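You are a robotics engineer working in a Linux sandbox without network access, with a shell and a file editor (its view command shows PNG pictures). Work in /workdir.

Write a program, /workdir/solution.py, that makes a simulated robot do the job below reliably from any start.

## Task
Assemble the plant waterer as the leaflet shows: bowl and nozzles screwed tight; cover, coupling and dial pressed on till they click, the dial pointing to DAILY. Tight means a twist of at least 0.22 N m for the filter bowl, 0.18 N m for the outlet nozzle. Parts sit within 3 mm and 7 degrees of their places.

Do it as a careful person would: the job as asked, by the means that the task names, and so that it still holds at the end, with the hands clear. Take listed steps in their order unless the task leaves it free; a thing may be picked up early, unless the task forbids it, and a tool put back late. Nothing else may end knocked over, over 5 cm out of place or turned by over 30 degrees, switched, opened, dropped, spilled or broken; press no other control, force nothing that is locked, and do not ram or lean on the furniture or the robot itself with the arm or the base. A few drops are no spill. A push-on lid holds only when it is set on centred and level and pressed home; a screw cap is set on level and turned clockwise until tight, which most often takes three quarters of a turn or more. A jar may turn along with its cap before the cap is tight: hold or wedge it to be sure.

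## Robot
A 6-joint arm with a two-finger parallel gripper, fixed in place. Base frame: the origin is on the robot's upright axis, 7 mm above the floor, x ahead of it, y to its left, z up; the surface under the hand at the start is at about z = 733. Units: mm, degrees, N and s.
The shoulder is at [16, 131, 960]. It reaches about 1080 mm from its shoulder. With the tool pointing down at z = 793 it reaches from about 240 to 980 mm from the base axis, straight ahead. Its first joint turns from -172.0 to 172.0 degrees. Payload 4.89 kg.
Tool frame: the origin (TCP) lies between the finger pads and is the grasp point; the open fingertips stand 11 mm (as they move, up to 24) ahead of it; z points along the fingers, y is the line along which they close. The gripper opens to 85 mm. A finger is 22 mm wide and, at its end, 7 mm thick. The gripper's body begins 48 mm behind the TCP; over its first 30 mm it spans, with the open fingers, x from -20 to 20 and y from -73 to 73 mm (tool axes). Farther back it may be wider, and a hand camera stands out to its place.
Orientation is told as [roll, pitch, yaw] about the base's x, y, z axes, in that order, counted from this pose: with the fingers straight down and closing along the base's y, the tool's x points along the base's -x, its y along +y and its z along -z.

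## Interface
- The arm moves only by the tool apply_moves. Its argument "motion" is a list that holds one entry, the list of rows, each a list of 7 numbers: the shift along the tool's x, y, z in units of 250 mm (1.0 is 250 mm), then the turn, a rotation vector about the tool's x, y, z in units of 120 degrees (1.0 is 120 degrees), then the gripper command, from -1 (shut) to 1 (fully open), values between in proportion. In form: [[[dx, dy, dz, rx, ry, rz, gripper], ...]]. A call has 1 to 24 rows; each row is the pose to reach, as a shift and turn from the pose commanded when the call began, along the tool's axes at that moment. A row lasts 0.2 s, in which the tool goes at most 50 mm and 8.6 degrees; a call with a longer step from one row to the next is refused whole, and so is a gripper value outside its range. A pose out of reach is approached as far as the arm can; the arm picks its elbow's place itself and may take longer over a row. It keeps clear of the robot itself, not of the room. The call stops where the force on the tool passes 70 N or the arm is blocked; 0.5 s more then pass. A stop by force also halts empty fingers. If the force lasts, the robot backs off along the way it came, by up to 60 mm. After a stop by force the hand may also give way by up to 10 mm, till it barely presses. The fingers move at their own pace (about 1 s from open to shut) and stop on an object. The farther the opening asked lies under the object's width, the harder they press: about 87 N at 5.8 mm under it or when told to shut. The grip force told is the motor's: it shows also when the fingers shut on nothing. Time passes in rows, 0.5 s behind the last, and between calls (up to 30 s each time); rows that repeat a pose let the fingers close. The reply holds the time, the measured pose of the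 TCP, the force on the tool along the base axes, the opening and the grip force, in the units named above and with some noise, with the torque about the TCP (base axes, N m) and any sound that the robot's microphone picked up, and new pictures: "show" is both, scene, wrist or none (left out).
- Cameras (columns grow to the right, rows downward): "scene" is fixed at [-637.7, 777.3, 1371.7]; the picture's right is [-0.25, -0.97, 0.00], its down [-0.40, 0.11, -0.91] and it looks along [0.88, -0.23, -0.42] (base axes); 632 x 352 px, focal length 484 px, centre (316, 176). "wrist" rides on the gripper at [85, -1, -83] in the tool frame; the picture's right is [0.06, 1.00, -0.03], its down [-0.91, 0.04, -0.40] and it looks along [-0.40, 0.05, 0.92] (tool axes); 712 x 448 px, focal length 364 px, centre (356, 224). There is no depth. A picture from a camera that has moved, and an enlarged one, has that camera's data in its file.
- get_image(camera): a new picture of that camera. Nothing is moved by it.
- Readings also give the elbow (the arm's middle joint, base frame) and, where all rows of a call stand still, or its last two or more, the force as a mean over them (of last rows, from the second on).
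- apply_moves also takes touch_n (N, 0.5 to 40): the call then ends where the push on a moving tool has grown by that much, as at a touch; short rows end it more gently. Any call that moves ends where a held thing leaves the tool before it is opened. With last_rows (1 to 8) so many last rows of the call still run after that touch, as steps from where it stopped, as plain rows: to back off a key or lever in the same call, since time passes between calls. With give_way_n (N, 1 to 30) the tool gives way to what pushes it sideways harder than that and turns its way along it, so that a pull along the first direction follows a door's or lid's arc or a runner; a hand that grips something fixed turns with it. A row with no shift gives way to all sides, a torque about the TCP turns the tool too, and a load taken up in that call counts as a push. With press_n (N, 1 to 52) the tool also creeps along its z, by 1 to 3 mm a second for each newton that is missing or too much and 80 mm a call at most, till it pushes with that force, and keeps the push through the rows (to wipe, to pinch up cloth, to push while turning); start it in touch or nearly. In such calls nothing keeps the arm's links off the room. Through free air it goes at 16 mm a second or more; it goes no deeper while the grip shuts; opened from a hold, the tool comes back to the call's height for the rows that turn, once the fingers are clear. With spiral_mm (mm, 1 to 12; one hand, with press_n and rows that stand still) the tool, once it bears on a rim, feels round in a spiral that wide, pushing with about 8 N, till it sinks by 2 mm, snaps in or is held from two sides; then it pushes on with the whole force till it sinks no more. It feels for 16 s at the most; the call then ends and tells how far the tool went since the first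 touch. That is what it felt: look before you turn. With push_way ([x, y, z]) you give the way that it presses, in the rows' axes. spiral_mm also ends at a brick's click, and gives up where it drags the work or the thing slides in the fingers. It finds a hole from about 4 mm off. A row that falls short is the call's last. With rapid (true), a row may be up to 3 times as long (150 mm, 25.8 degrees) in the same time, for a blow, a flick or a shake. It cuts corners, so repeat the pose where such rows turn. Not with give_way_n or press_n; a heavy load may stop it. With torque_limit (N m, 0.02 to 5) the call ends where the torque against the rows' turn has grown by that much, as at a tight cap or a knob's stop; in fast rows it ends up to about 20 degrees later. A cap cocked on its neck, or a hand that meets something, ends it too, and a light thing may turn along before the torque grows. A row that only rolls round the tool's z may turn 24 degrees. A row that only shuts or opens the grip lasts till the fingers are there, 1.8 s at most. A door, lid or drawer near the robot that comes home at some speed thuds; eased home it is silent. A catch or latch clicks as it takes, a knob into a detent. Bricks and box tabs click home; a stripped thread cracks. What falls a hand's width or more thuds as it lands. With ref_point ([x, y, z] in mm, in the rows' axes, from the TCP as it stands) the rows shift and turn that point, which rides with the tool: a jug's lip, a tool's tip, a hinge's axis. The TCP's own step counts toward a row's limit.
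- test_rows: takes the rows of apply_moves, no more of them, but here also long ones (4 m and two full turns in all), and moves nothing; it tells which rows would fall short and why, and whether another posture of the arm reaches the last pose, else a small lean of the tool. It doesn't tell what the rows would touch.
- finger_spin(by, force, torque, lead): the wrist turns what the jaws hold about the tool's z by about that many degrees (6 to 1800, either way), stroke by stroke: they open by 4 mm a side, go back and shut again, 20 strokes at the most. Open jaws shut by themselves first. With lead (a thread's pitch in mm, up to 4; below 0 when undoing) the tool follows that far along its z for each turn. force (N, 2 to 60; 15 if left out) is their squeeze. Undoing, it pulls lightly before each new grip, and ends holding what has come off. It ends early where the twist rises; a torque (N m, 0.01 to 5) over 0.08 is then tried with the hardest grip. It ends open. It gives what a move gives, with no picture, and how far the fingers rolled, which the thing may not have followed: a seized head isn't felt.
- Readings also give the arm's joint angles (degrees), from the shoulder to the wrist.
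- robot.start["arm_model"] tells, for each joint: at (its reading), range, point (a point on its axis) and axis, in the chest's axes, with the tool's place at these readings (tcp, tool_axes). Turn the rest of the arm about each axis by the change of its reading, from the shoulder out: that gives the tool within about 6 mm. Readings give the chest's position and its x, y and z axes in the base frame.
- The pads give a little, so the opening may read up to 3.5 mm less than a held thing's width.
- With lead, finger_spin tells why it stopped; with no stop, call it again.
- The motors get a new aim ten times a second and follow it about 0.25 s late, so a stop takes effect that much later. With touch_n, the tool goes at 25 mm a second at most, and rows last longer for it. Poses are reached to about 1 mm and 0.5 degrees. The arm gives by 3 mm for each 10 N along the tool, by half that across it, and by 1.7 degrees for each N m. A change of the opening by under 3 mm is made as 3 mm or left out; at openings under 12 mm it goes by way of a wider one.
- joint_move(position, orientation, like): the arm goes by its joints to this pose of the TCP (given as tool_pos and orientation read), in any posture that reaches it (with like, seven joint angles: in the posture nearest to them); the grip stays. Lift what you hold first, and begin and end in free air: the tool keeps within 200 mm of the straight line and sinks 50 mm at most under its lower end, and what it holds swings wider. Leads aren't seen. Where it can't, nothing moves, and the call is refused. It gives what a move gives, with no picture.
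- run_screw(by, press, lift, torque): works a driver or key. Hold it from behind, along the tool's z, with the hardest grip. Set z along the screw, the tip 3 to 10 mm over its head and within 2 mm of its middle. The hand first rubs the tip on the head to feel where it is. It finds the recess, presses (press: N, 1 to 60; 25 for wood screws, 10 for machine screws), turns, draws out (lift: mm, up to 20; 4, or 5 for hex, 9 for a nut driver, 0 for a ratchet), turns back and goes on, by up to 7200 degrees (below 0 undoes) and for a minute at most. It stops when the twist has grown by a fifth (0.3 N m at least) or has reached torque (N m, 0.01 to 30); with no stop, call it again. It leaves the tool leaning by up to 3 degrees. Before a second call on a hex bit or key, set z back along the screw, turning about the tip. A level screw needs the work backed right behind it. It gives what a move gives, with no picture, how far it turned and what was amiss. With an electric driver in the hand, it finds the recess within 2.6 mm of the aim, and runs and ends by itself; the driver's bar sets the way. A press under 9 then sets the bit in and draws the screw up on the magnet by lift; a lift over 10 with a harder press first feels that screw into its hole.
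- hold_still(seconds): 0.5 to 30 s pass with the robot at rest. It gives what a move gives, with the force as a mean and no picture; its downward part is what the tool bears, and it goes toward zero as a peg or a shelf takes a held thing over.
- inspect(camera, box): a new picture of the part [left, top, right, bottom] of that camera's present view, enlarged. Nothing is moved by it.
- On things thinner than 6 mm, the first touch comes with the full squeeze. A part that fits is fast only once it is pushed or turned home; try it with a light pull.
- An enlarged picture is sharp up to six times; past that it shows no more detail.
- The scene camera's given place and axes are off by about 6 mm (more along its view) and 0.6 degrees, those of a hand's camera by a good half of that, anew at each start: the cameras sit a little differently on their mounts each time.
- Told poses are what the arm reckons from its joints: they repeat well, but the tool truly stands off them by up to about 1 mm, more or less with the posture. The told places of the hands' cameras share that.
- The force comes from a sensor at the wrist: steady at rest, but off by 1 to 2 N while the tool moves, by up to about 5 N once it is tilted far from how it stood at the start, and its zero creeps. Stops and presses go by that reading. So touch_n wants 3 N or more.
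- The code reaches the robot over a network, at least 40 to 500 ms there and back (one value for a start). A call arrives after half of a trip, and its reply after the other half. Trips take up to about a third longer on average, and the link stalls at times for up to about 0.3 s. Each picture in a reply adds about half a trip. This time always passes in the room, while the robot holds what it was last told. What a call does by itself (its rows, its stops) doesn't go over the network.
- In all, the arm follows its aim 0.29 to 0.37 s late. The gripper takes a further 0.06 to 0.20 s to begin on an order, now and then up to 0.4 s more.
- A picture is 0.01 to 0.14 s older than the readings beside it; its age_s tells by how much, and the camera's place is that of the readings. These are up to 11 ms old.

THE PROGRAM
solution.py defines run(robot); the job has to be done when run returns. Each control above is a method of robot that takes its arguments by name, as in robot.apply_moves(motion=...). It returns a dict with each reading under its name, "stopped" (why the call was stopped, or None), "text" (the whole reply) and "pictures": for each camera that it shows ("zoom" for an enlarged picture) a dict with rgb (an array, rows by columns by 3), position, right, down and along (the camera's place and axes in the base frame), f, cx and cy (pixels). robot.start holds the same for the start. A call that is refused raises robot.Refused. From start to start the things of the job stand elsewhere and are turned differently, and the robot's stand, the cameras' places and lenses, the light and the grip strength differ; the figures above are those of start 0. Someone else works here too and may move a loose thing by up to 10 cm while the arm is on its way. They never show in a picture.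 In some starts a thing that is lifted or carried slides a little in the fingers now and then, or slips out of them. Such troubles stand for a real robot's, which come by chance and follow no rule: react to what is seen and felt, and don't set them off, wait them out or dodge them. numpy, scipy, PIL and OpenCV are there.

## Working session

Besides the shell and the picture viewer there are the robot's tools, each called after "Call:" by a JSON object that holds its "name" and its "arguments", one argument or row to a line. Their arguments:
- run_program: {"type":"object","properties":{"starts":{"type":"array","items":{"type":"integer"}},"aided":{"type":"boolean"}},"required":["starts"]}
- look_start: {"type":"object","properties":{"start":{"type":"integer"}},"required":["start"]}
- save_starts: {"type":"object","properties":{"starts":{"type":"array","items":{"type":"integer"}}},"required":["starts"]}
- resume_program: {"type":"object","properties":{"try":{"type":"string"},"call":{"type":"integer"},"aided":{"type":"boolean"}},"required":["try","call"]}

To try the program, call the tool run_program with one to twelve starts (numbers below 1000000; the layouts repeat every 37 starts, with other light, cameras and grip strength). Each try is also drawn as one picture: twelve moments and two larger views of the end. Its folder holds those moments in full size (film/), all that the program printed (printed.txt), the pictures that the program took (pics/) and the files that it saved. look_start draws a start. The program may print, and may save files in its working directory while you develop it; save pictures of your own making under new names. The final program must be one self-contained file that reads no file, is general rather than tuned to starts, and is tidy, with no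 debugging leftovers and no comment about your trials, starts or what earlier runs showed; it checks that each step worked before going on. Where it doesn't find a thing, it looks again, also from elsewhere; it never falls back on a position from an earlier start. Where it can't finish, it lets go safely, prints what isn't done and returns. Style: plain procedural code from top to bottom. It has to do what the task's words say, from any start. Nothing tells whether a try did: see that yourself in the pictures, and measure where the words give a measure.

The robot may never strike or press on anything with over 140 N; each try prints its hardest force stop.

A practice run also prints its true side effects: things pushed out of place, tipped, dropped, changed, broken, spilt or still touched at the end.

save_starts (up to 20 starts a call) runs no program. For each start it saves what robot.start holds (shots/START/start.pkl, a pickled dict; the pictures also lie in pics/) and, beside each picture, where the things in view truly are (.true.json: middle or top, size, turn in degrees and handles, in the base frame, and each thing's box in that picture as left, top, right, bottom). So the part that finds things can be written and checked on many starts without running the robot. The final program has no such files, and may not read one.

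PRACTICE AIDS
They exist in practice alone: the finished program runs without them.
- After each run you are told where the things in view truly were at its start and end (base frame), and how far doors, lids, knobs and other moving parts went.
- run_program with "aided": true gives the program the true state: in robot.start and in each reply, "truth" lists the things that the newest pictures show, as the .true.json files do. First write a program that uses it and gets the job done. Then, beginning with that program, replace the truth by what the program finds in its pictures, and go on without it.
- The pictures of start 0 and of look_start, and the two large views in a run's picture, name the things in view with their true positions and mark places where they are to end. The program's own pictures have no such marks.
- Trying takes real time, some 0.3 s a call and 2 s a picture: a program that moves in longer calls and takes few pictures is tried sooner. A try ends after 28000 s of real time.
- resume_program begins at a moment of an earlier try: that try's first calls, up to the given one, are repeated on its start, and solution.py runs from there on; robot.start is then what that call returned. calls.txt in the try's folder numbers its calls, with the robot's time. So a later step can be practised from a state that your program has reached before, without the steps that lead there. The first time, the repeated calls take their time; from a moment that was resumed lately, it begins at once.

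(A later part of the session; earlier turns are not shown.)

```bash
cd /workdir && cat runs/013*/log.txt | cut -c1-330
```

```text
32c1 17 0.977
36c9 examine seal m0.86 sh0.84 [0.1 -0.1 -0.6] z 17.7 tilt 0
37c13 pick lean0 hold4 low1.0 play15 c11.6+1.6+0.0 roll-0 pre [0.6 0.4 -0.0] sh0.95
37c15   grip w-0.7 f51 err [0.3 0.1 -0.0] F [-0.9 -0.6 -0.1]  (0, 0.1)
38c17   load [-0.6 -0.0 -0.3] [0.0 1.0 -0.0] sh0.34 w-0.7 f50
39c20   load [-0.1 0.0 0.0] [-0.0 3.2 0.0] sh0.37 w-0.7 f52
40c25   w 25.6 0.2
41c27   put (1, 0.2) -> [1.2  0.4 16.4] [-0.4 -0.8 0.0] True 
43c35   seat [-0.6 0.2 -0.2] 9.0 sh0.49
44c45   centre False 0.5552267013204002
45c58   centre False 0.9552267013203988
47c66   seat [-0.9 -0.2 7.6] 7.6 sh0.65
51c74 examine screen m0.62 sh0.86 [1.6 -0.3 -1.2] z -1.2 tilt 0
52c78 pick lean0 hold24 low20.4 play4 c1.7+0.0+0.0 roll-0 pre [0.1 0.1 -0.0] sh0.92
52c84   grip w-0.8 f51 err [0.2 -0.4 -0.2] F [-0.3 0.0 -0.2]  (4, 0.3)
53c86   load [-1.1 -0.1 0.9] [-0.2 -0.3 -0.0] sh0.89 w-0.8 f51
54c89   load [-1.7 0.1 -1.0] [0.0 -0.3 0.0] sh0.85 w-0.8 f50
55c98   put (5, 0.7) -> [0.3 0.2 -1.3] [0.1 0.0 -0.3] True 
57c106   seat [-0.3 0.2 1.4] 0.0 sh0.85
61c114 examine bowl m0.85 sh0.79 [0.2 -0.0 0.1] z 0.1 tilt 90
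62c119 pick lean50 hold24 low22.1 play4 c3.0+0.0+0.0 roll0 pre [-0.0 0.3 0.0] sh0.66
62c127   grip w-0.2 f73 err [0.4 -0.1 0.3] F [1.0 1.5 0.4]  (5, 0.6)
63c129   load [-0.7 -0.2 1.0] [0.0 -1.7 -0.4] sh0.90 w-0.2 f73
64c132   load [-1.0 0.1 1.3] [-0.0 -1.4 0.1] sh0.94 w-0.2 f73
64c134   down True [0.8 -0.0 0.2]
68c145 examine bowl m0.74 sh0.69 [-0.1 0.2 0.8] z 0.9 tilt 0
69c149 pick lean0 hold24 low36.1 play4 c1.7+0.0+0.0 roll0 pre [0.1 0.1 -0.0] sh0.77
69c157   grip w-0.6 f51 err [0.3 0.0 -0.0] F [-0.2 -1.3 -0.3]  (5, 0.7)
70c159   load [-0.4 -0.1 0.5] [0.1 -0.3 0.0] sh0.62 w-0.6 f51
71c162   load [0.1 -0.1 -0.5] [-0.2 -1.1 -0.1] sh0.65 w-0.6 f51
72c171   put (5, 0.3) -> [0.6  0.3 14.1] [-0.1 -0.7 -0.8] True 
72c172   spin [-0.4 2.6 20.6] [-0.4 -1.0 -0.4] 59.6 mean force: [-0.51, -1.01, -0.31] | fingers rolled: 720.0 | strokes: 5
72c173   spin [0.0  4.5 22.4] [-0.7 -1.1 -0.4] 58.9 mean force: [-0.65, -0.97, -0.44] | fingers rolled: 720.0 | strokes: 5
72c174   spin [0.2 -0.2 24.2] [-1.1 -0.3 -0.7] 58.9 mean force: [-0.98, -0.4, -0.83] | fingers rolled: 720.0 | strokes: 5
74c182   seat [-0.0 -0.2 6.6] 0.0 sh0.72
78c190 examine battery m0.80 sh0.88 [0.8 -0.5 0.0] z 0.0 tilt 0
79c195 pick lean0 hold8 low39.7 play4 c5.3+0.0+0.0 roll-0 pre [0.3 0.3 -0.0] sh0.84
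79c199   grip w-0.1 f52 err [-0.0 -0.1 0.5] F [-0.6 -0.6 -0.3]  (2, 0.2)
80c201   load [-0.9 -0.1 0.6] [0.0 -0.6 0.0] sh0.87 w-0.1 f51
81c204   load [-1.1 -0.1 0.9] [0.0 -0.6 0.0] sh0.86 w-0.1 f52
82c209   put (1, 0.2) -> [0.6 0.0 4.4] [-0.9 -0.9 -0.7] True 
84c217   seat [-0.4 0.4 3.6] 0.0 sh0.89
88c225 examine battery m0.78 sh1.00 [0.0 -0.7 -1.2] z 4.7 tilt 180
89c229 pick lean180 hold10 low9.6 play4 c4.6+0.0+0.0 roll0 pre [0.2 0.3 -0.0] sh1.00
89c232   grip w-0.1 f52 err [0.4 0.2 0.0] F [-0.4 -0.8 -1.0]  (1, 0.3)
90c234   load [-1.0 -0.1 0.4] [0.0 -0.4 0.0] sh0.93 w-0.1 f52
91c238   load [-0.6 -0.4 0.5] [0.1 -0.4 0.0] sh0.67 w-0.1 f53
92c242   put (0, 0.1) -> [0.1 -0.3 3.3] [-0.5 -1.0 0.0] True 
94c250   seat [0.2 -0.7 3.3] 0.0 sh0.91
98c258 examine cover m0.90 sh0.98 [-0.1 -0.5 -0.4] z -0.4 tilt 0
99c262 pick lean0 hold18 low18.1 play4 c2.5+0.0+0.0 roll0 pre [-0.0 0.1 -0.0] sh0.94
99c270   grip w-0.2 f66 err [-0.8 -0.0 0.1] F [-0.6 -0.5 0.3]  (5, 0.5)
100c272   load [-0.3 -0.1 0.2] [-0.1 -1.3 -0.2] sh0.99 w-0.2 f66
101c276   load [-0.2 0.1 -0.1] [-0.0 -1.4 -0.1] sh0.96 w-0.2 f65
102c280   put (0, 0.0) -> [0.4 -0.0 2.0] [-0.8 -1.5 0.1] True 
102c281   press 15 [0.2 -0.6 0.6] [-1.3 -4.9 14.8] None heard: snap
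102c282   press 30 [0.2 -0.5 0.6] [-5.8 -8.7 31.0] None 
102c283   press 52 [0.2 -0.5 0.6] [-10.5 -11.3 52.5] None 
103c284   load [-0.1 -0.1 -0.2] [-0.0 -1.4 -0.1] sh0.99 w-0.2 f66
103c285   relax [0.2 -0.5 0.6] [0.2 -4.6 2.2] None 
105c294   seat [0.2 -0.2 0.1] 0.0 sh0.72
109c303 examine blue dripper m0.80 sh0.93 [0.3 -0.8 -0.7] z -0.7 tilt 0
110c307 pick lean10 hold6 low13.1 play4 c7.9+0.1+1.4 roll0 pre [-0.2 -0.5 0.0] sh0.84
110c311   grip w-0.3 f53 err [0.3 0.2 -0.4] F [-1.2 -1.3 -0.1]  (2, 0.2)
111c313   load [-1.0 0.0 -1.0] [-0.0 0.9 0.0] sh0.68 w-0.3 f53
112c316   load [-1.5 -0.3 -1.0] [-0.0 -3.4 0.1] sh0.82 w-0.3 f54
113c319   put (0, 0.2) -> [-0.1 0.1 -1.5] [-0.8 -1.1 -0.8] True 
115c328   seat [-0.4 -0.0 -0.8] 0.0 sh0.96
119c336 examine red dripper m0.83 sh0.95 [0.3 -0.6 -0.8] z -0.8 tilt 0
120c341 pick lean0 hold6 low14.5 play4 c7.3+0.0+1.1 roll-0 pre [0.3 -0.0 -0.0] sh0.88
120c349   grip w-0.3 f53 err [-0.0 0.3 0.4] F [-1.4 -0.9 -0.6]  (5, 0.6)
121c351   load [-0.7 -0.1 -0.6] [0.0 -3.5 0.0] sh0.80 w-0.3 f53
122c354   load [-1.6 -0.2 0.8] [0.0 -2.8 0.0] sh0.88 w-0.3 f53
123c359   put (2, 0.3) -> [0.5 0.2 -0.9] [-1.4 -1.3 -1.0] True 
125c367   seat [0.0 0.2 -0.8] 0.0 sh0.96
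129c375 examine yellow dripper m0.84 sh0.95 [0.6 -0.6 -1.1] z -1.1 tilt 0
130c379 pick lean0 hold6 low14.5 play4 c7.3+0.0+1.1 roll0 pre [0.1 -0.1 -0.0] sh0.90
130c381   grip w-0.3 f53 err [0.0 -0.4 -0.4] F [-1.0 -0.3 -1.1]  (0, 0.2)
131c383   load [-0.7 -0.1 -0.1] [-0.0 -3.3 -0.0] sh0.76 w-0.3 f53
132c386   load [-0.5 -0.2 0.4] [-0.0 -2.5 -0.0] sh0.83 w-0.3 f54
133c390   put (1, 0.2) -> [0.4 -0.1 -1.0] [-0.9 -1.0 0.1] True 
135c398   seat [-0.2 0.3 -0.8] 0.0 sh1.00
139c407 examine white dripper m0.88 sh0.98 [-0.2 -0.7 -0.6] z -0.6 tilt 0
140c411 pick lean0 hold6 low14.5 play4 c7.3+0.0+1.1 roll0 pre [-0.2 -0.2 -0.0] sh0.89
140c413   grip w-0.3 f56 err [-0.1 0.5 0.1] F [-0.3 -0.9 -0.6]  (0, 0.2)
141c415   load [-0.9 0.0 1.1] [0.0 -2.7 0.0] sh0.78 w-0.3 f57
142c419   load [-0.4 -0.1 0.9] [0.0 -2.4 0.0] sh0.80 w-0.3 f56
143c426   put (4, 0.4) -> [0.5 0.1 -0.3] [-0.9 -1.1 -0.8] True 
145c434   seat [-0.3 0.3 -1.0] 0.0 sh1.00
149c442 examine nozzle m0.62 sh0.95 [0.9 -0.7 0.1] z 0.1 tilt 90
150c446 pick lean60 hold15 low4.2 play4 c3.4+0.0+0.0 roll0 pre [0.1 -0.2 0.0] sh0.90
150c449   grip w0.4 f83 err [0.2 0.3 -0.1] F [-1.2 -1.6 -0.7]  (1, 0.2)
151c451   load [0.9 -0.2 -1.2] [0.0 0.1 0.3] sh0.83 w0.4 f84
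152c455   load [0.9 -0.4 -1.1] [-0.0 1.1 -0.3] sh0.85 w0.4 f84
152c457   down True [-0.9 0.1 -0.6]
156c467 examine nozzle m0.69 sh0.83 [-0.1 0.2 1.2] z 0.6 tilt 0
157c471 pick lean0 hold16 low4.9 play4 c2.6+0.0+0.0 roll0 pre [-0.3 -0.1 -0.0] sh0.84
157c479   grip w-0.0 f66 err [-0.0 0.0 0.2] F [-0.7 -0.9 -0.4]  (5, 0.5)
158c481   load [-0.3 -0.1 1.0] [0.0 -0.6 0.0] sh0.92 w-0.0 f66
159c484   load [0.0 -0.2 0.5] [-0.0 -1.4 -0.0] sh0.93 w-0.0 f66
160c493   put (5, 0.7) -> [0.2  0.2 10.8] [-0.9 -2.0 -0.6] True 
160c494   spin [0.9 -0.2 6.2] [-1.3 -0.6 -1.2] 37.2 mean force: [-1.29, -0.6, -1.0] | fingers rolled: 720.0 | strokes: 5
160c495   spin [0.1 0.1 4.5] [-1.1 -0.6 -1.0] 37.2 mean force: [-1.07, -1.01, -1.13] | fingers rolled: 566.0 | strokes: 5 | stopped: the twist at the wrist rose to the torque asked for
162c503   seat [0.2 0.1 2.1] 0.0 sh0.86
166c511 examine nozzle m0.71 sh0.92 [0.4 -0.8 0.5] z 0.5 tilt 90
167c515 pick lean60 hold15 low4.2 play4 c3.4+0.0+0.0 roll0 pre [-0.2 0.4 -0.0] sh0.91
167c519   grip w0.4 f82 err [0.2 -0.1 -0.4] F [0.0 0.9 0.0]  (2, 0.3)
168c521   load [0.4 -0.1 -0.2] [-0.0 0.5 -2.0] sh0.81 w0.4 f83
169c525   load [1.0 -0.3 -0.4] [-0.0 1.0 -0.2] sh0.82 w0.4 f82
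169c527   down True [-0.1 0.4 -0.1]
173c537 examine nozzle m0.68 sh0.88 [-0.4 0.2 0.4] z 0.3 tilt 0
174c541 pick lean0 hold16 low4.9 play4 c2.6+0.0+0.0 roll-0 pre [-0.1 -0.5 0.0] sh0.78
174c544   grip w0.4 f82 err [-0.9 0.0 -0.3] F [-0.7 -0.5 -0.6]  (1, 0.3)
175c546   load [-1.0 0.1 0.5] [-0.0 -0.8 -0.0] sh0.90 w0.4 f83
176c549   load [-0.7 -0.1 -0.0] [-0.1 -1.6 -0.0] sh0.94 w0.4 f83
177c552   put (0, 0.2) -> [0.4 -0.4 8.5] [-0.4 -1.3 -0.7] True 
177c553   spin [0.9 -0.7 4.8] [-0.6 -0.2 -0.8] 37.6 mean force: [-0.47, -0.43, -0.94] | fingers rolled: 720.0 | strokes: 5
177c554   spin [0.6 -0.6 2.6] [-0.7 -0.7 -0.6] 37.6 mean force: [-0.79, -0.79, -0.73] | fingers rolled: 396.0 | strokes: 5 | stopped: the twist at the wrist rose to the torque asked for
179c562   seat [-0.1 -0.0 1.8] 0.0 sh0.82
183c570 examine nozzle m0.69 sh0.90 [0.2 -0.4 0.2] z 0.2 tilt 90
184c574 pick lean90 hold20 low-2.1 play4 c2.2+0.0+0.0 roll-0 pre [0.2 -0.2 -0.0] sh0.87
184c576   grip w0.4 f83 err [-0.1 -0.0 -0.0] F [-0.3 -0.9 -0.5]  (0, 0.0)
185c578   load [-0.2 0.0 0.1] [-0.0 1.0 -0.3] sh0.74 w0.4 f83
186c581   load [-0.6 -0.2 0.1] [-0.0 0.8 -0.2] sh0.73 w0.4 f84
186c583   down True [-0.4 -0.4 0.6]
190c593 examine nozzle m0.71 sh0.91 [-0.5 2.2 0.2] z 0.8 tilt 90
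191c597 pick lean60 hold15 low4.2 play4 c3.3+0.0+0.0 roll-0 pre [-0.5 -0.1 0.0] sh0.90
191c601   grip w-0.0 f67 err [0.3 -0.3 -0.2] F [0.3 -0.8 0.1]  (2, 0.1)
192c603   load [0.9 0.0 -0.3] [-0.0 0.6 -1.6] sh0.83 w-0.0 f67
193c606   load [0.9 -0.3 -0.1] [-0.0 1.4 -0.7] sh0.83 w-0.0 f67
193c608   down True [0.7 -0.2 0.3]
197c618 examine nozzle m0.69 sh0.90 [0.2 1.3 -0.4] z -0.0 tilt 0
198c622 pick lean0 hold16 low4.9 play4 c2.6+0.0+0.0 roll-0 pre [0.1 -0.2 0.0] sh0.82
198c627   grip w0.4 f83 err [-0.4 0.5 -0.2] F [-1.2 -1.3 0.0]  (3, 0.4)
199c629   load [-0.7 0.2 0.0] [0.1 -0.6 0.0] sh0.89 w0.4 f84
200c632   load [-0.4 -0.0 0.6] [0.1 -0.4 0.0] sh0.91 w0.4 f83
201c641   put (5, 0.6) -> [0.2 -0.2 8.0] [-0.7 -1.6 0.1] True 
201c642   spin [-0.2 0.3 4.6] [-0.6 -1.0 -1.0] 37.6 mean force: [-0.6, -1.03, -1.02] | fingers rolled: 720.0 | strokes: 6
201c643   spin [-0.0 0.6 2.7] [0.1 -1.3 -0.7] 37.6 mean force: [-0.03, -1.07, -0.53] | fingers rolled: 396.0 | strokes: 5 | stopped: the twist at the wrist rose to the torque asked for
203c651   seat [0.0 -0.1 1.9] 0.0 sh0.85
207c659 examine nozzle m0.68 sh0.93 [0.6 -0.5 0.3] z 0.3 tilt 90
208c663 pick lean60 hold15 low4.2 play4 c3.4+0.0+0.0 roll-0 pre [0.0 0.3 -0.0] sh0.89
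208c665   grip w0.4 f83 err [-0.2 0.3 -0.5] F [0.0 1.0 0.3]  (0, 0.2)
209c667   load [0.7 -0.0 -0.8] [0.0 0.2 0.3] sh0.90 w0.4 f83
210c671   load [0.4 -0.5 -0.5] [0.0 0.9 0.0] sh0.86 w0.4 f83
210c673   down True [0.5 -0.7 0.4]
214c683 examine nozzle m0.69 sh0.90 [-0.0 0.2 -0.6] z -0.2 tilt 0
215c687 pick lean0 hold16 low4.9 play4 c2.6+0.0+0.0 roll0 pre [0.0 -0.2 -0.0] sh0.82
215c694   grip w-0.0 f66 err [-0.4 -0.4 -0.2] F [0.3 -0.9 -0.2]  (5, 0.3)
216c696   load [-0.5 -0.4 0.6] [-0.0 -0.3 -0.0] sh0.91 w-0.0 f66
217c699   load [-0.6 -0.1 0.2] [0.0 -0.3 0.0] sh0.91 w-0.0 f65
218c708   put (5, 0.7) -> [0.1 -0.2 7.7] [-0.6 -0.9 -0.2] True 
218c709   spin [-0.6 0.1 4.3] [-1.2 -0.9 -0.6] 37.6 mean force: [-1.11, -0.73, -0.61] | fingers rolled: 720.0 | strokes: 6
218c710   spin [-0.2 -0.3 1.7] [-0.4 -0.7 -0.4] 37.6 mean force: [-0.51, -0.6, -0.5] | fingers rolled: 406.0 | strokes: 5 | stopped: the twist at the wrist rose to the torque asked for
220c718   seat [0.1 -0.3 1.6] 0.0 sh0.86
224c726 examine dial m0.70 sh0.72 [-0.1 -1.3 1.8] z 1.0 tilt 4
225c730 pick lean0 hold11 low3.1 play4 c4.0+0.0+1.3 roll2 pre [-0.2 1.0 0.0] sh0.74
225c733   grip w0.4 f83 err [0.6 -0.1 -0.6] F [-0.3 -0.4 -0.5]  (1, 0.1)
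226c735   load [1.3 -0.4 0.1] [0.0 3.0 -0.0] sh0.82 w0.4 f83
227c740   load [0.6 -0.2 -0.3] [-0.0 3.7 0.0] sh0.81 w-0.3 f77
228c744   put (1, 0.3) -> [0.1 0.1 3.7] [-0.6 -0.6 0.5] True 
228c745   press 15 [0.4 0.2 2.9] [-4.1 -2.2 15.3] None 
228c746   press 30 [0.1 -0.1 1.7] [-7.9 -5.4 30.0] None heard: snap
228c747   press 52 [-0.0 -0.1 1.7] [-12.6 -8.0 52.0] None 
229c748   load [0.7 -0.2 -0.4] [-0.0 2.0 0.0] sh0.81 w-0.3 f78
229c749   relax [-0.0 -0.1 1.8] [-0.8 -1.3 1.7] None 
231c758   seat [0.2 -0.1 2.3] 0.0 sh0.79
235c766 examine coupling m0.62 sh0.86 [-0.2 -1.1 0.1] z 0.1 tilt 90
236c771 pick lean60 hold21 low3.9 play4 c2.6+0.0+0.0 roll-0 pre [-0.3 -0.2 0.0] sh0.84
236c775   grip w0.4 f83 err [-0.3 -0.2 -0.0] F [-0.9 -1.3 -1.4]  (2, 0.1)
237c777   load [0.1 -0.2 -0.8] [-0.0 -0.4 -0.2] sh0.73 w0.4 f83
238c781   load [0.1 -0.1 -0.4] [0.0 -0.3 0.3] sh0.68 w0.4 f83
238c783   down True [-0.0 0.3 -0.2]
242c793 examine coupling m0.57 sh0.76 [-0.4 0.3 -0.3] z -0.5 tilt 0
243c797 pick lean0 hold22 low5.5 play4 c1.9+0.0+0.0 roll0 pre [0.3 0.2 0.0] sh0.81
243c800   grip w0.1 f66 err [-0.3 0.4 0.3] F [-1.5 -0.1 -0.2]  (1, 0.1)
244c802   load [0.4 0.1 -0.1] [0.0 -1.2 0.0] sh0.75 w0.1 f66
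245c805   load [0.6 -0.2 -0.6] [-0.0 -0.9 -0.0] sh0.75 w0.1 f66
246c814   put (5, 1.0) -> [-0.4 0.6 18.5] [-1.1 -1.0 -0.3] True 
246c815   press 15 [0.1 0.5 0.8] [-4.8 -4.3 15.3] None 
246c816   press 30 [-0.5 0.2 -0.2] [-7.6 -9.3 29.0] None heard: snap
246c817   press 52 [-0.5 0.2 -0.2] [-12.3 -13.8 53.3] None 
247c818   load [0.6 -0.1 -0.3] [-0.1 -0.2 -0.0] sh0.72 w-0.3 f66
247c819   relax [-0.5 0.2 -0.2] [-2.4 -3.9 2.6] None 
249c827   seat [0.2 -0.1 -0.0] 0.0 sh0.68
249c827 END wall 1512 cpu 47
```

```bash
cd /workdir && ls && wc -l src/*.py
```

```text
cal.pkl
dev.py
gt.pkl
mk.sh
mont.py
pics
res.py
runs
shots
solution.py
src
start0
sv.py
t1.py
t2.py
t3.py
t4.py
t5.py
t6.py
t7.py
t8.py
t9.py
t_ik.py
t_plan.py
t_rec.py
t_rec2.py
tt.py
u.py
v
  183 src/a_arm.py
  109 src/b_cam.py
  221 src/c_space.py
  154 src/d_body.py
  106 src/e_parts.py
  285 src/f_find.py
   83 src/g_examine.py
  101 src/h_grasp.py
   94 src/i_handle.py
  122 src/j_fit.py
   18 src/x1.py
   49 src/x2.py
   42 src/x3.py
   12 src/x4.py
    4 src/x5.py
   55 src/x_base.py
   32 src/x_log.py
 1670 total
```

```bash
cd /workdir && cat src/a_arm.py src/b_cam.py
```

```text
"""Assembles the plant waterer in the leaflet's order, guided by the wrist camera and by touch."""
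from functools import cache
from itertools import chain, combinations, product
from types import SimpleNamespace

import cv2
import numpy as np
from scipy.ndimage import grey_opening
from scipy.spatial.transform import Rotation

UP = np.array([0.0, 0.0, 1.0])
FINGERS_DOWN = np.diag([-1.0, 1.0, -1.0])
ROUGH_TABLE_Z = 733.0

# The body's frame lies on the table under the battery box: x toward the outlets, y away from DAILY.
# All sizes are nominal ones in mm; the scale that is measured on the body holds for the parts too.
BODY_X = (-160, 300)
INLET_X, FILTER_X, DIAL_X = -135, -75, 58
BATTERY_HOLES = (-13, 13)
OUTLETS = (110, 162, 214, 266)
TABLE = np.array([(-530, -380), (665, 490)])

arm = SimpleNamespace()
world = SimpleNamespace()


class Setback(Exception):
    """A step has not worked."""


# ---------------------------------------------------------------- geometry

def unit(v):
    v = np.asarray(v, float)
    return v / np.maximum(np.linalg.norm(v, axis=-1, keepdims=True), 1e-12)


def turn(axis, degrees):
    return Rotation.from_rotvec(unit(axis) * np.radians(degrees)).as_matrix()


def turn_by(vector):
    return Rotation.from_rotvec(np.radians(vector)).as_matrix()


def turn_vector(matrix):
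    return np.degrees(Rotation.from_matrix(matrix).as_rotvec())


def angle_between(a, b):
    return float(np.degrees(np.arccos(np.clip(unit(a) @ unit(b), -1, 1))))


def swing(a, b):
    """The shortest turn that takes direction a to direction b."""
    axis = np.cross(a, b)
    if np.linalg.norm(axis) < 1e-9:
        axis = np.cross(a, [0.6, 0.8, 0.0])
    return turn(axis, angle_between(a, b))


def level(degrees):
    return np.array([np.cos(np.radians(degrees)), np.sin(np.radians(degrees)), 0.0])


def heading(v):
    return float(np.degrees(np.arctan2(v[1], v[0])))


def wrapped(degrees):
    return (degrees + 180) % 360 - 180


def at_height(point, z):
    return np.array([point[0], point[1], z])


# ---------------------------------------------------------------- the arm

def take_reading(reply):
    arm.pos = np.array(reply["tool_pos"], float)
    arm.rot = Rotation.from_euler("xyz", reply["orientation"], degrees=True).as_matrix() @ FINGERS_DOWN
    arm.width = reply["gripper_width"]
    arm.grip = reply["grip_force"]
    arm.force = np.array(reply["contact_force"], float)
    arm.torque = np.array(reply["torque"], float)
    return reply


def set_up_arm(robot):
    start = robot.start
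    arm.robot = robot
    arm.opening = 85.0
    arm.load = None
    take_reading(start)
    model = start["arm_model"]
    point, axis = np.array(model["point"]), np.array(model["axis"])
    across = np.eye(3) - np.outer(axis[1], axis[1])
    arm.root = np.array(start["chest position"]) + point[0]
    arm.upper = np.linalg.norm(across @ (point[3] - point[1]))
    arm.fore = np.linalg.norm(across @ (point[4] - point[3]))
    arm.side = (point[5] - point[0]) @ axis[1]
    arm.wrist = (point[5] - point[6]) @ axis[5]
    arm.hand = (np.array(model["tcp"]) - point[5]) @ axis[6]
    arm.limits = np.array(model["range"])[[0, 1, 3, 4, 5, 6]]
    view = start["pictures"]["wrist"]
    arm.eye = arm.rot.T @ (np.array(view["position"]) - arm.pos)
    arm.eye_axes = arm.rot.T @ np.column_stack([view["right"], view["down"], view["along"]])
    arm.focal = view["f"]
    arm.frame = np.array(view["rgb"].shape[1::-1])
    arm.eye_error = np.zeros(6)


def wrist_axes(pos, pointing):
    """The hand's pivot, the arm's plane and the last but one joint's axis for a tool position and direction."""
    pivot = pos - arm.hand * pointing - arm.root
    reach = max(np.hypot(pivot[0], pivot[1]), arm.side + 1)
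    bearing = heading(pivot) - np.degrees(np.arcsin(arm.side / reach))
    return pivot, bearing, unit(np.cross(level(bearing + 90), pointing))


def joints_for(pos, rot):
    """The six joint angles at a tool pose, or None where the arm can't reach it with some room to spare."""
    pivot, bearing, axis = wrist_axes(pos, rot[:, 2])
    out = level(bearing)
    knuckle = pivot + arm.wrist * axis
    r, h = knuckle @ out, knuckle[2]
    bend = (r * r + h * h - arm.upper ** 2 - arm.fore ** 2) / (2 * arm.upper * arm.fore)
    if not -0.9 < bend < 0.985 or r < 110:
        return None
    elbow = np.arccos(bend)
    shoulder = np.arctan2(r, h) - np.arctan2(arm.fore * np.sin(elbow), arm.upper + arm.fore * bend)
    pitch = shoulder + elbow - np.arctan2(axis[2], -axis @ out)
    side = np.arccos(rot[:, 2] @ level(bearing + 90))
    roll = np.arctan2(np.cross(axis, rot[:, 0]) @ rot[:, 2], axis @ rot[:, 0])
    joints = np.array([bearing, *np.degrees([shoulder, elbow, pitch, side, roll])])
    inside = np.all(joints > arm.limits[:, 0] + 3) and np.all(joints < arm.limits[:, 1] - 3)
    return joints if inside and 20 < joints[4] < 160 else None


def wrist_roll(pos, rot):
    axis = wrist_axes(pos, rot[:, 2])[2]
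    return float(np.degrees(np.arctan2(np.cross(axis, rot[:, 0]) @ rot[:, 2], axis @ rot[:, 0])))


def poses_between(start, end, step=40.0, turn_step=7.5):
    """Poses along a straight way, turning the way round that the last joint allows."""
    (p0, r0), (p1, r1) = start, end
    roll0, roll1 = wrist_roll(p0, r0), wrist_roll(p1, r1)
    lean = turn_vector(swing(r0[:, 2], r1[:, 2]))
    count = max(1, int(np.ceil(np.linalg.norm(p1 - p0) / step)))
    while True:
        poses = []
        for share in np.linspace(0, 1, count + 1):
            pos, z = p0 + share * (p1 - p0), turn_by(share * lean) @ r0[:, 2]
            x = turn(z, roll0 + share * (roll1 - roll0)) @ wrist_axes(pos, z)[2]
            poses.append((pos, np.column_stack([x, np.cross(z, x), z])))
        largest = max(np.linalg.norm(turn_vector(a[1].T @ b[1])) for a, b in zip(poses, poses[1:]))
        if largest <= turn_step:
            return poses[1:]
        count = max(count + 1, int(count * largest / turn_step))


def send(poses, **options):
    """One call of apply_moves through poses that are given in the base frame."""
    grip = float(np.clip(arm.opening / 42.5 - 1, -1, 1))
    rows = [[*(arm.rot.T @ (pos - arm.pos) / 250).tolist(), *(turn_vector(arm.rot.T @ rot) / 120).tolist(), grip]
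            for pos, rot in poses]
    return take_reading(arm.robot.apply_moves(motion=[rows], **options))


def follow(poses, **options):
    for first in range(0, len(poses), 22):
        batch = poses[first:first + 22]
        reply = send(batch + batch[-1:] * 2, **options)
        if reply["stopped"]:
            break
    return reply


def move(pos, rot=None, step=40.0, **options):
    rot = arm.rot if rot is None else rot
    return follow(poses_between((arm.pos, arm.rot), (np.asarray(pos, float), rot), step), **options)


# ---------------------------------------------------------------- pictures

def make_view(picture):
    return SimpleNamespace(
        image=np.asarray(picture["rgb"], np.float32), focal=float(picture["f"]),
        centre=np.array([picture["cx"], picture["cy"]]) - 0.5, told_eye=np.array(picture["position"], float),
        told_axes=np.column_stack([picture["right"], picture["down"], picture["along"]]),
        fingers=finger_blocks(arm.pos, arm.rot, arm.width))


def camera(view, error=None):
    """The place and axes of a view's camera, with the measured error of its mount taken out."""
    error = arm.eye_error if error is None else error
    return view.told_eye + view.told_axes @ error[:3], view.told_axes @ turn_by(error[3:])


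def project(view, points, error=None):
    eye, axes = camera(view, error)
    local = (np.asarray(points) - eye) @ axes
    return view.centre + view.focal * local[..., :2] / np.maximum(local[..., 2:], 5.0)


def on_level(view, pixels, z):
    """Where the rays through these pixels meet the level plane at height z."""
    eye, axes = camera(view)
    rays = (np.asarray(pixels) - view.centre) / view.focal @ axes[:, :2].T + axes[:, 2]
    return eye + rays * (z - eye[2]) / np.minimum(rays[..., 2:], -1e-3)


def sample(image, pixels):
    pixels = np.asarray(pixels, np.float32)
    return cv2.remap(image, pixels[..., 0], pixels[..., 1], cv2.INTER_LINEAR, borderMode=cv2.BORDER_REPLICATE)


def in_picture(view, pixels, margin=2):
    return np.all((pixels >= margin) & (pixels < np.array(view.image.shape[1::-1]) - margin), axis=-1)


def circle(centre, radius, count=32, axes=np.eye(3)):
    """Points on a circle, each with the circle's direction there."""
    angles = np.linspace(0, 2 * np.pi, count, endpoint=False)[:, None]
    out = np.cos(angles) * axes[:, 0] + np.sin(angles) * axes[:, 1]
    return np.hstack([centre + radius * out, np.cross(axes[:, 2], out)])


def line(a, b, count=12):
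    a, b = np.asarray(a, float), np.asarray(b, float)
    shares = np.linspace(0.08, 0.92, count)[:, None]
    return np.hstack([a + shares * (b - a), np.tile(unit(b - a), (count, 1))])


def edge_pixels(view, edges, error=None):
    pixels = project(view, edges[:, :3], error)
    along = unit(project(view, edges[:, :3] + 0.1 * edges[:, 3:], error) - pixels)
    return pixels, along[:, ::-1] * [1, -1]


def nearest_edges(view, pixels, normals, reach):
    """How far along each normal the plainest edge lies, in pixels, and how plain it is."""
    if not hasattr(view, "tones"):
        view.tones = cv2.GaussianBlur(np.log(view.image + 25), (0, 0), 0.9)
    steps = np.arange(-int(reach) - 2, int(reach) + 3)
    spots = pixels[:, None] + steps[:, None] * normals[:, None]
    along = normals[:, None, ::-1] * [1.5, -1.5]
    profile = sum(sample(view.tones, spots + k * along) for k in (-1, 0, 1)) / 3
    slope = np.linalg.norm(profile[:, 2:] - profile[:, :-2], axis=2)
    peak = (slope[:, 1:-1] >= slope[:, :-2]) & (slope[:, 1:-1] > slope[:, 2:])
    best = np.argmax(slope[:, 1:-1] * peak * np.exp(-0.7 * (steps[2:-2] / reach) ** 2), axis=1)
    rows = np.arange(len(pixels))
    before, middle, after = (slope[rows, best + k] for k in range(3))
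    shift = 0.5 * (before - after) / np.minimum(before - 2 * middle + after, -1e-6)
    return steps[2:-2][best] + np.clip(shift, -0.5, 0.5), middle * peak[rows, best]


def fit_edges(outline, guess, doubt, views, reaches):
    """Adjusts the numbers in guess until outline(numbers, view) lies on the edges in the views.

    outline gives pixels, normals, which of them are in sight and the pixels per mm. doubt tells how far
    each number may be off. Returns the numbers and the share of the outline that lies on an edge.
    """
    guess, doubt = np.array(guess, float), np.array(doubt, float)
    numbers = guess.copy()
    for reach in reaches:
        slopes, gaps, weights, slack = [], [], [], []
        for view in views:
            pixels, normals, seen, zoom = outline(numbers, view)
            seen = seen & in_picture(view, pixels)
            if not seen.any():
                continue
            gap, plainness = nearest_edges(view, pixels[seen], normals[seen], max(2.0, reach * zoom))
            moved = [np.sum((outline(numbers + nudge, view)[0] - pixels) * normals, axis=1)[seen]
                     for nudge in np.diag(0.01 * doubt)]
            slopes.append(np.transpose(moved) / (0.01 * zoom))
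            gaps.append(gap / zoom)
            weights.append(np.clip((plainness - 0.02) / 0.1, 0, 1))
            slack.append(np.full(len(gap), max(0.2, 0.8 / zoom)))
        if not gaps:
            return numbers, 0.0
        slopes, gaps, weights, slack = (np.concatenate(x) for x in (slopes, gaps, weights, slack))
        step = np.zeros(len(numbers))
        for spread in (1.0, 0.6, 0.4, 0.3, 0.25):
            left = gaps - slopes @ step
            trust = weights / (1 + (left / np.maximum(slack, spread * reach)) ** 2) ** 2 / (3 * slack) ** 2
            step = np.linalg.solve(slopes.T @ (slopes * trust[:, None]) + np.eye(len(step)),
                                   slopes.T @ (trust * gaps) - (numbers - guess) / doubt)
        numbers = numbers + step * doubt
    return numbers, float(np.mean((np.abs(gaps - slopes @ step) < 2 * slack) & (weights > 0.2)))
```

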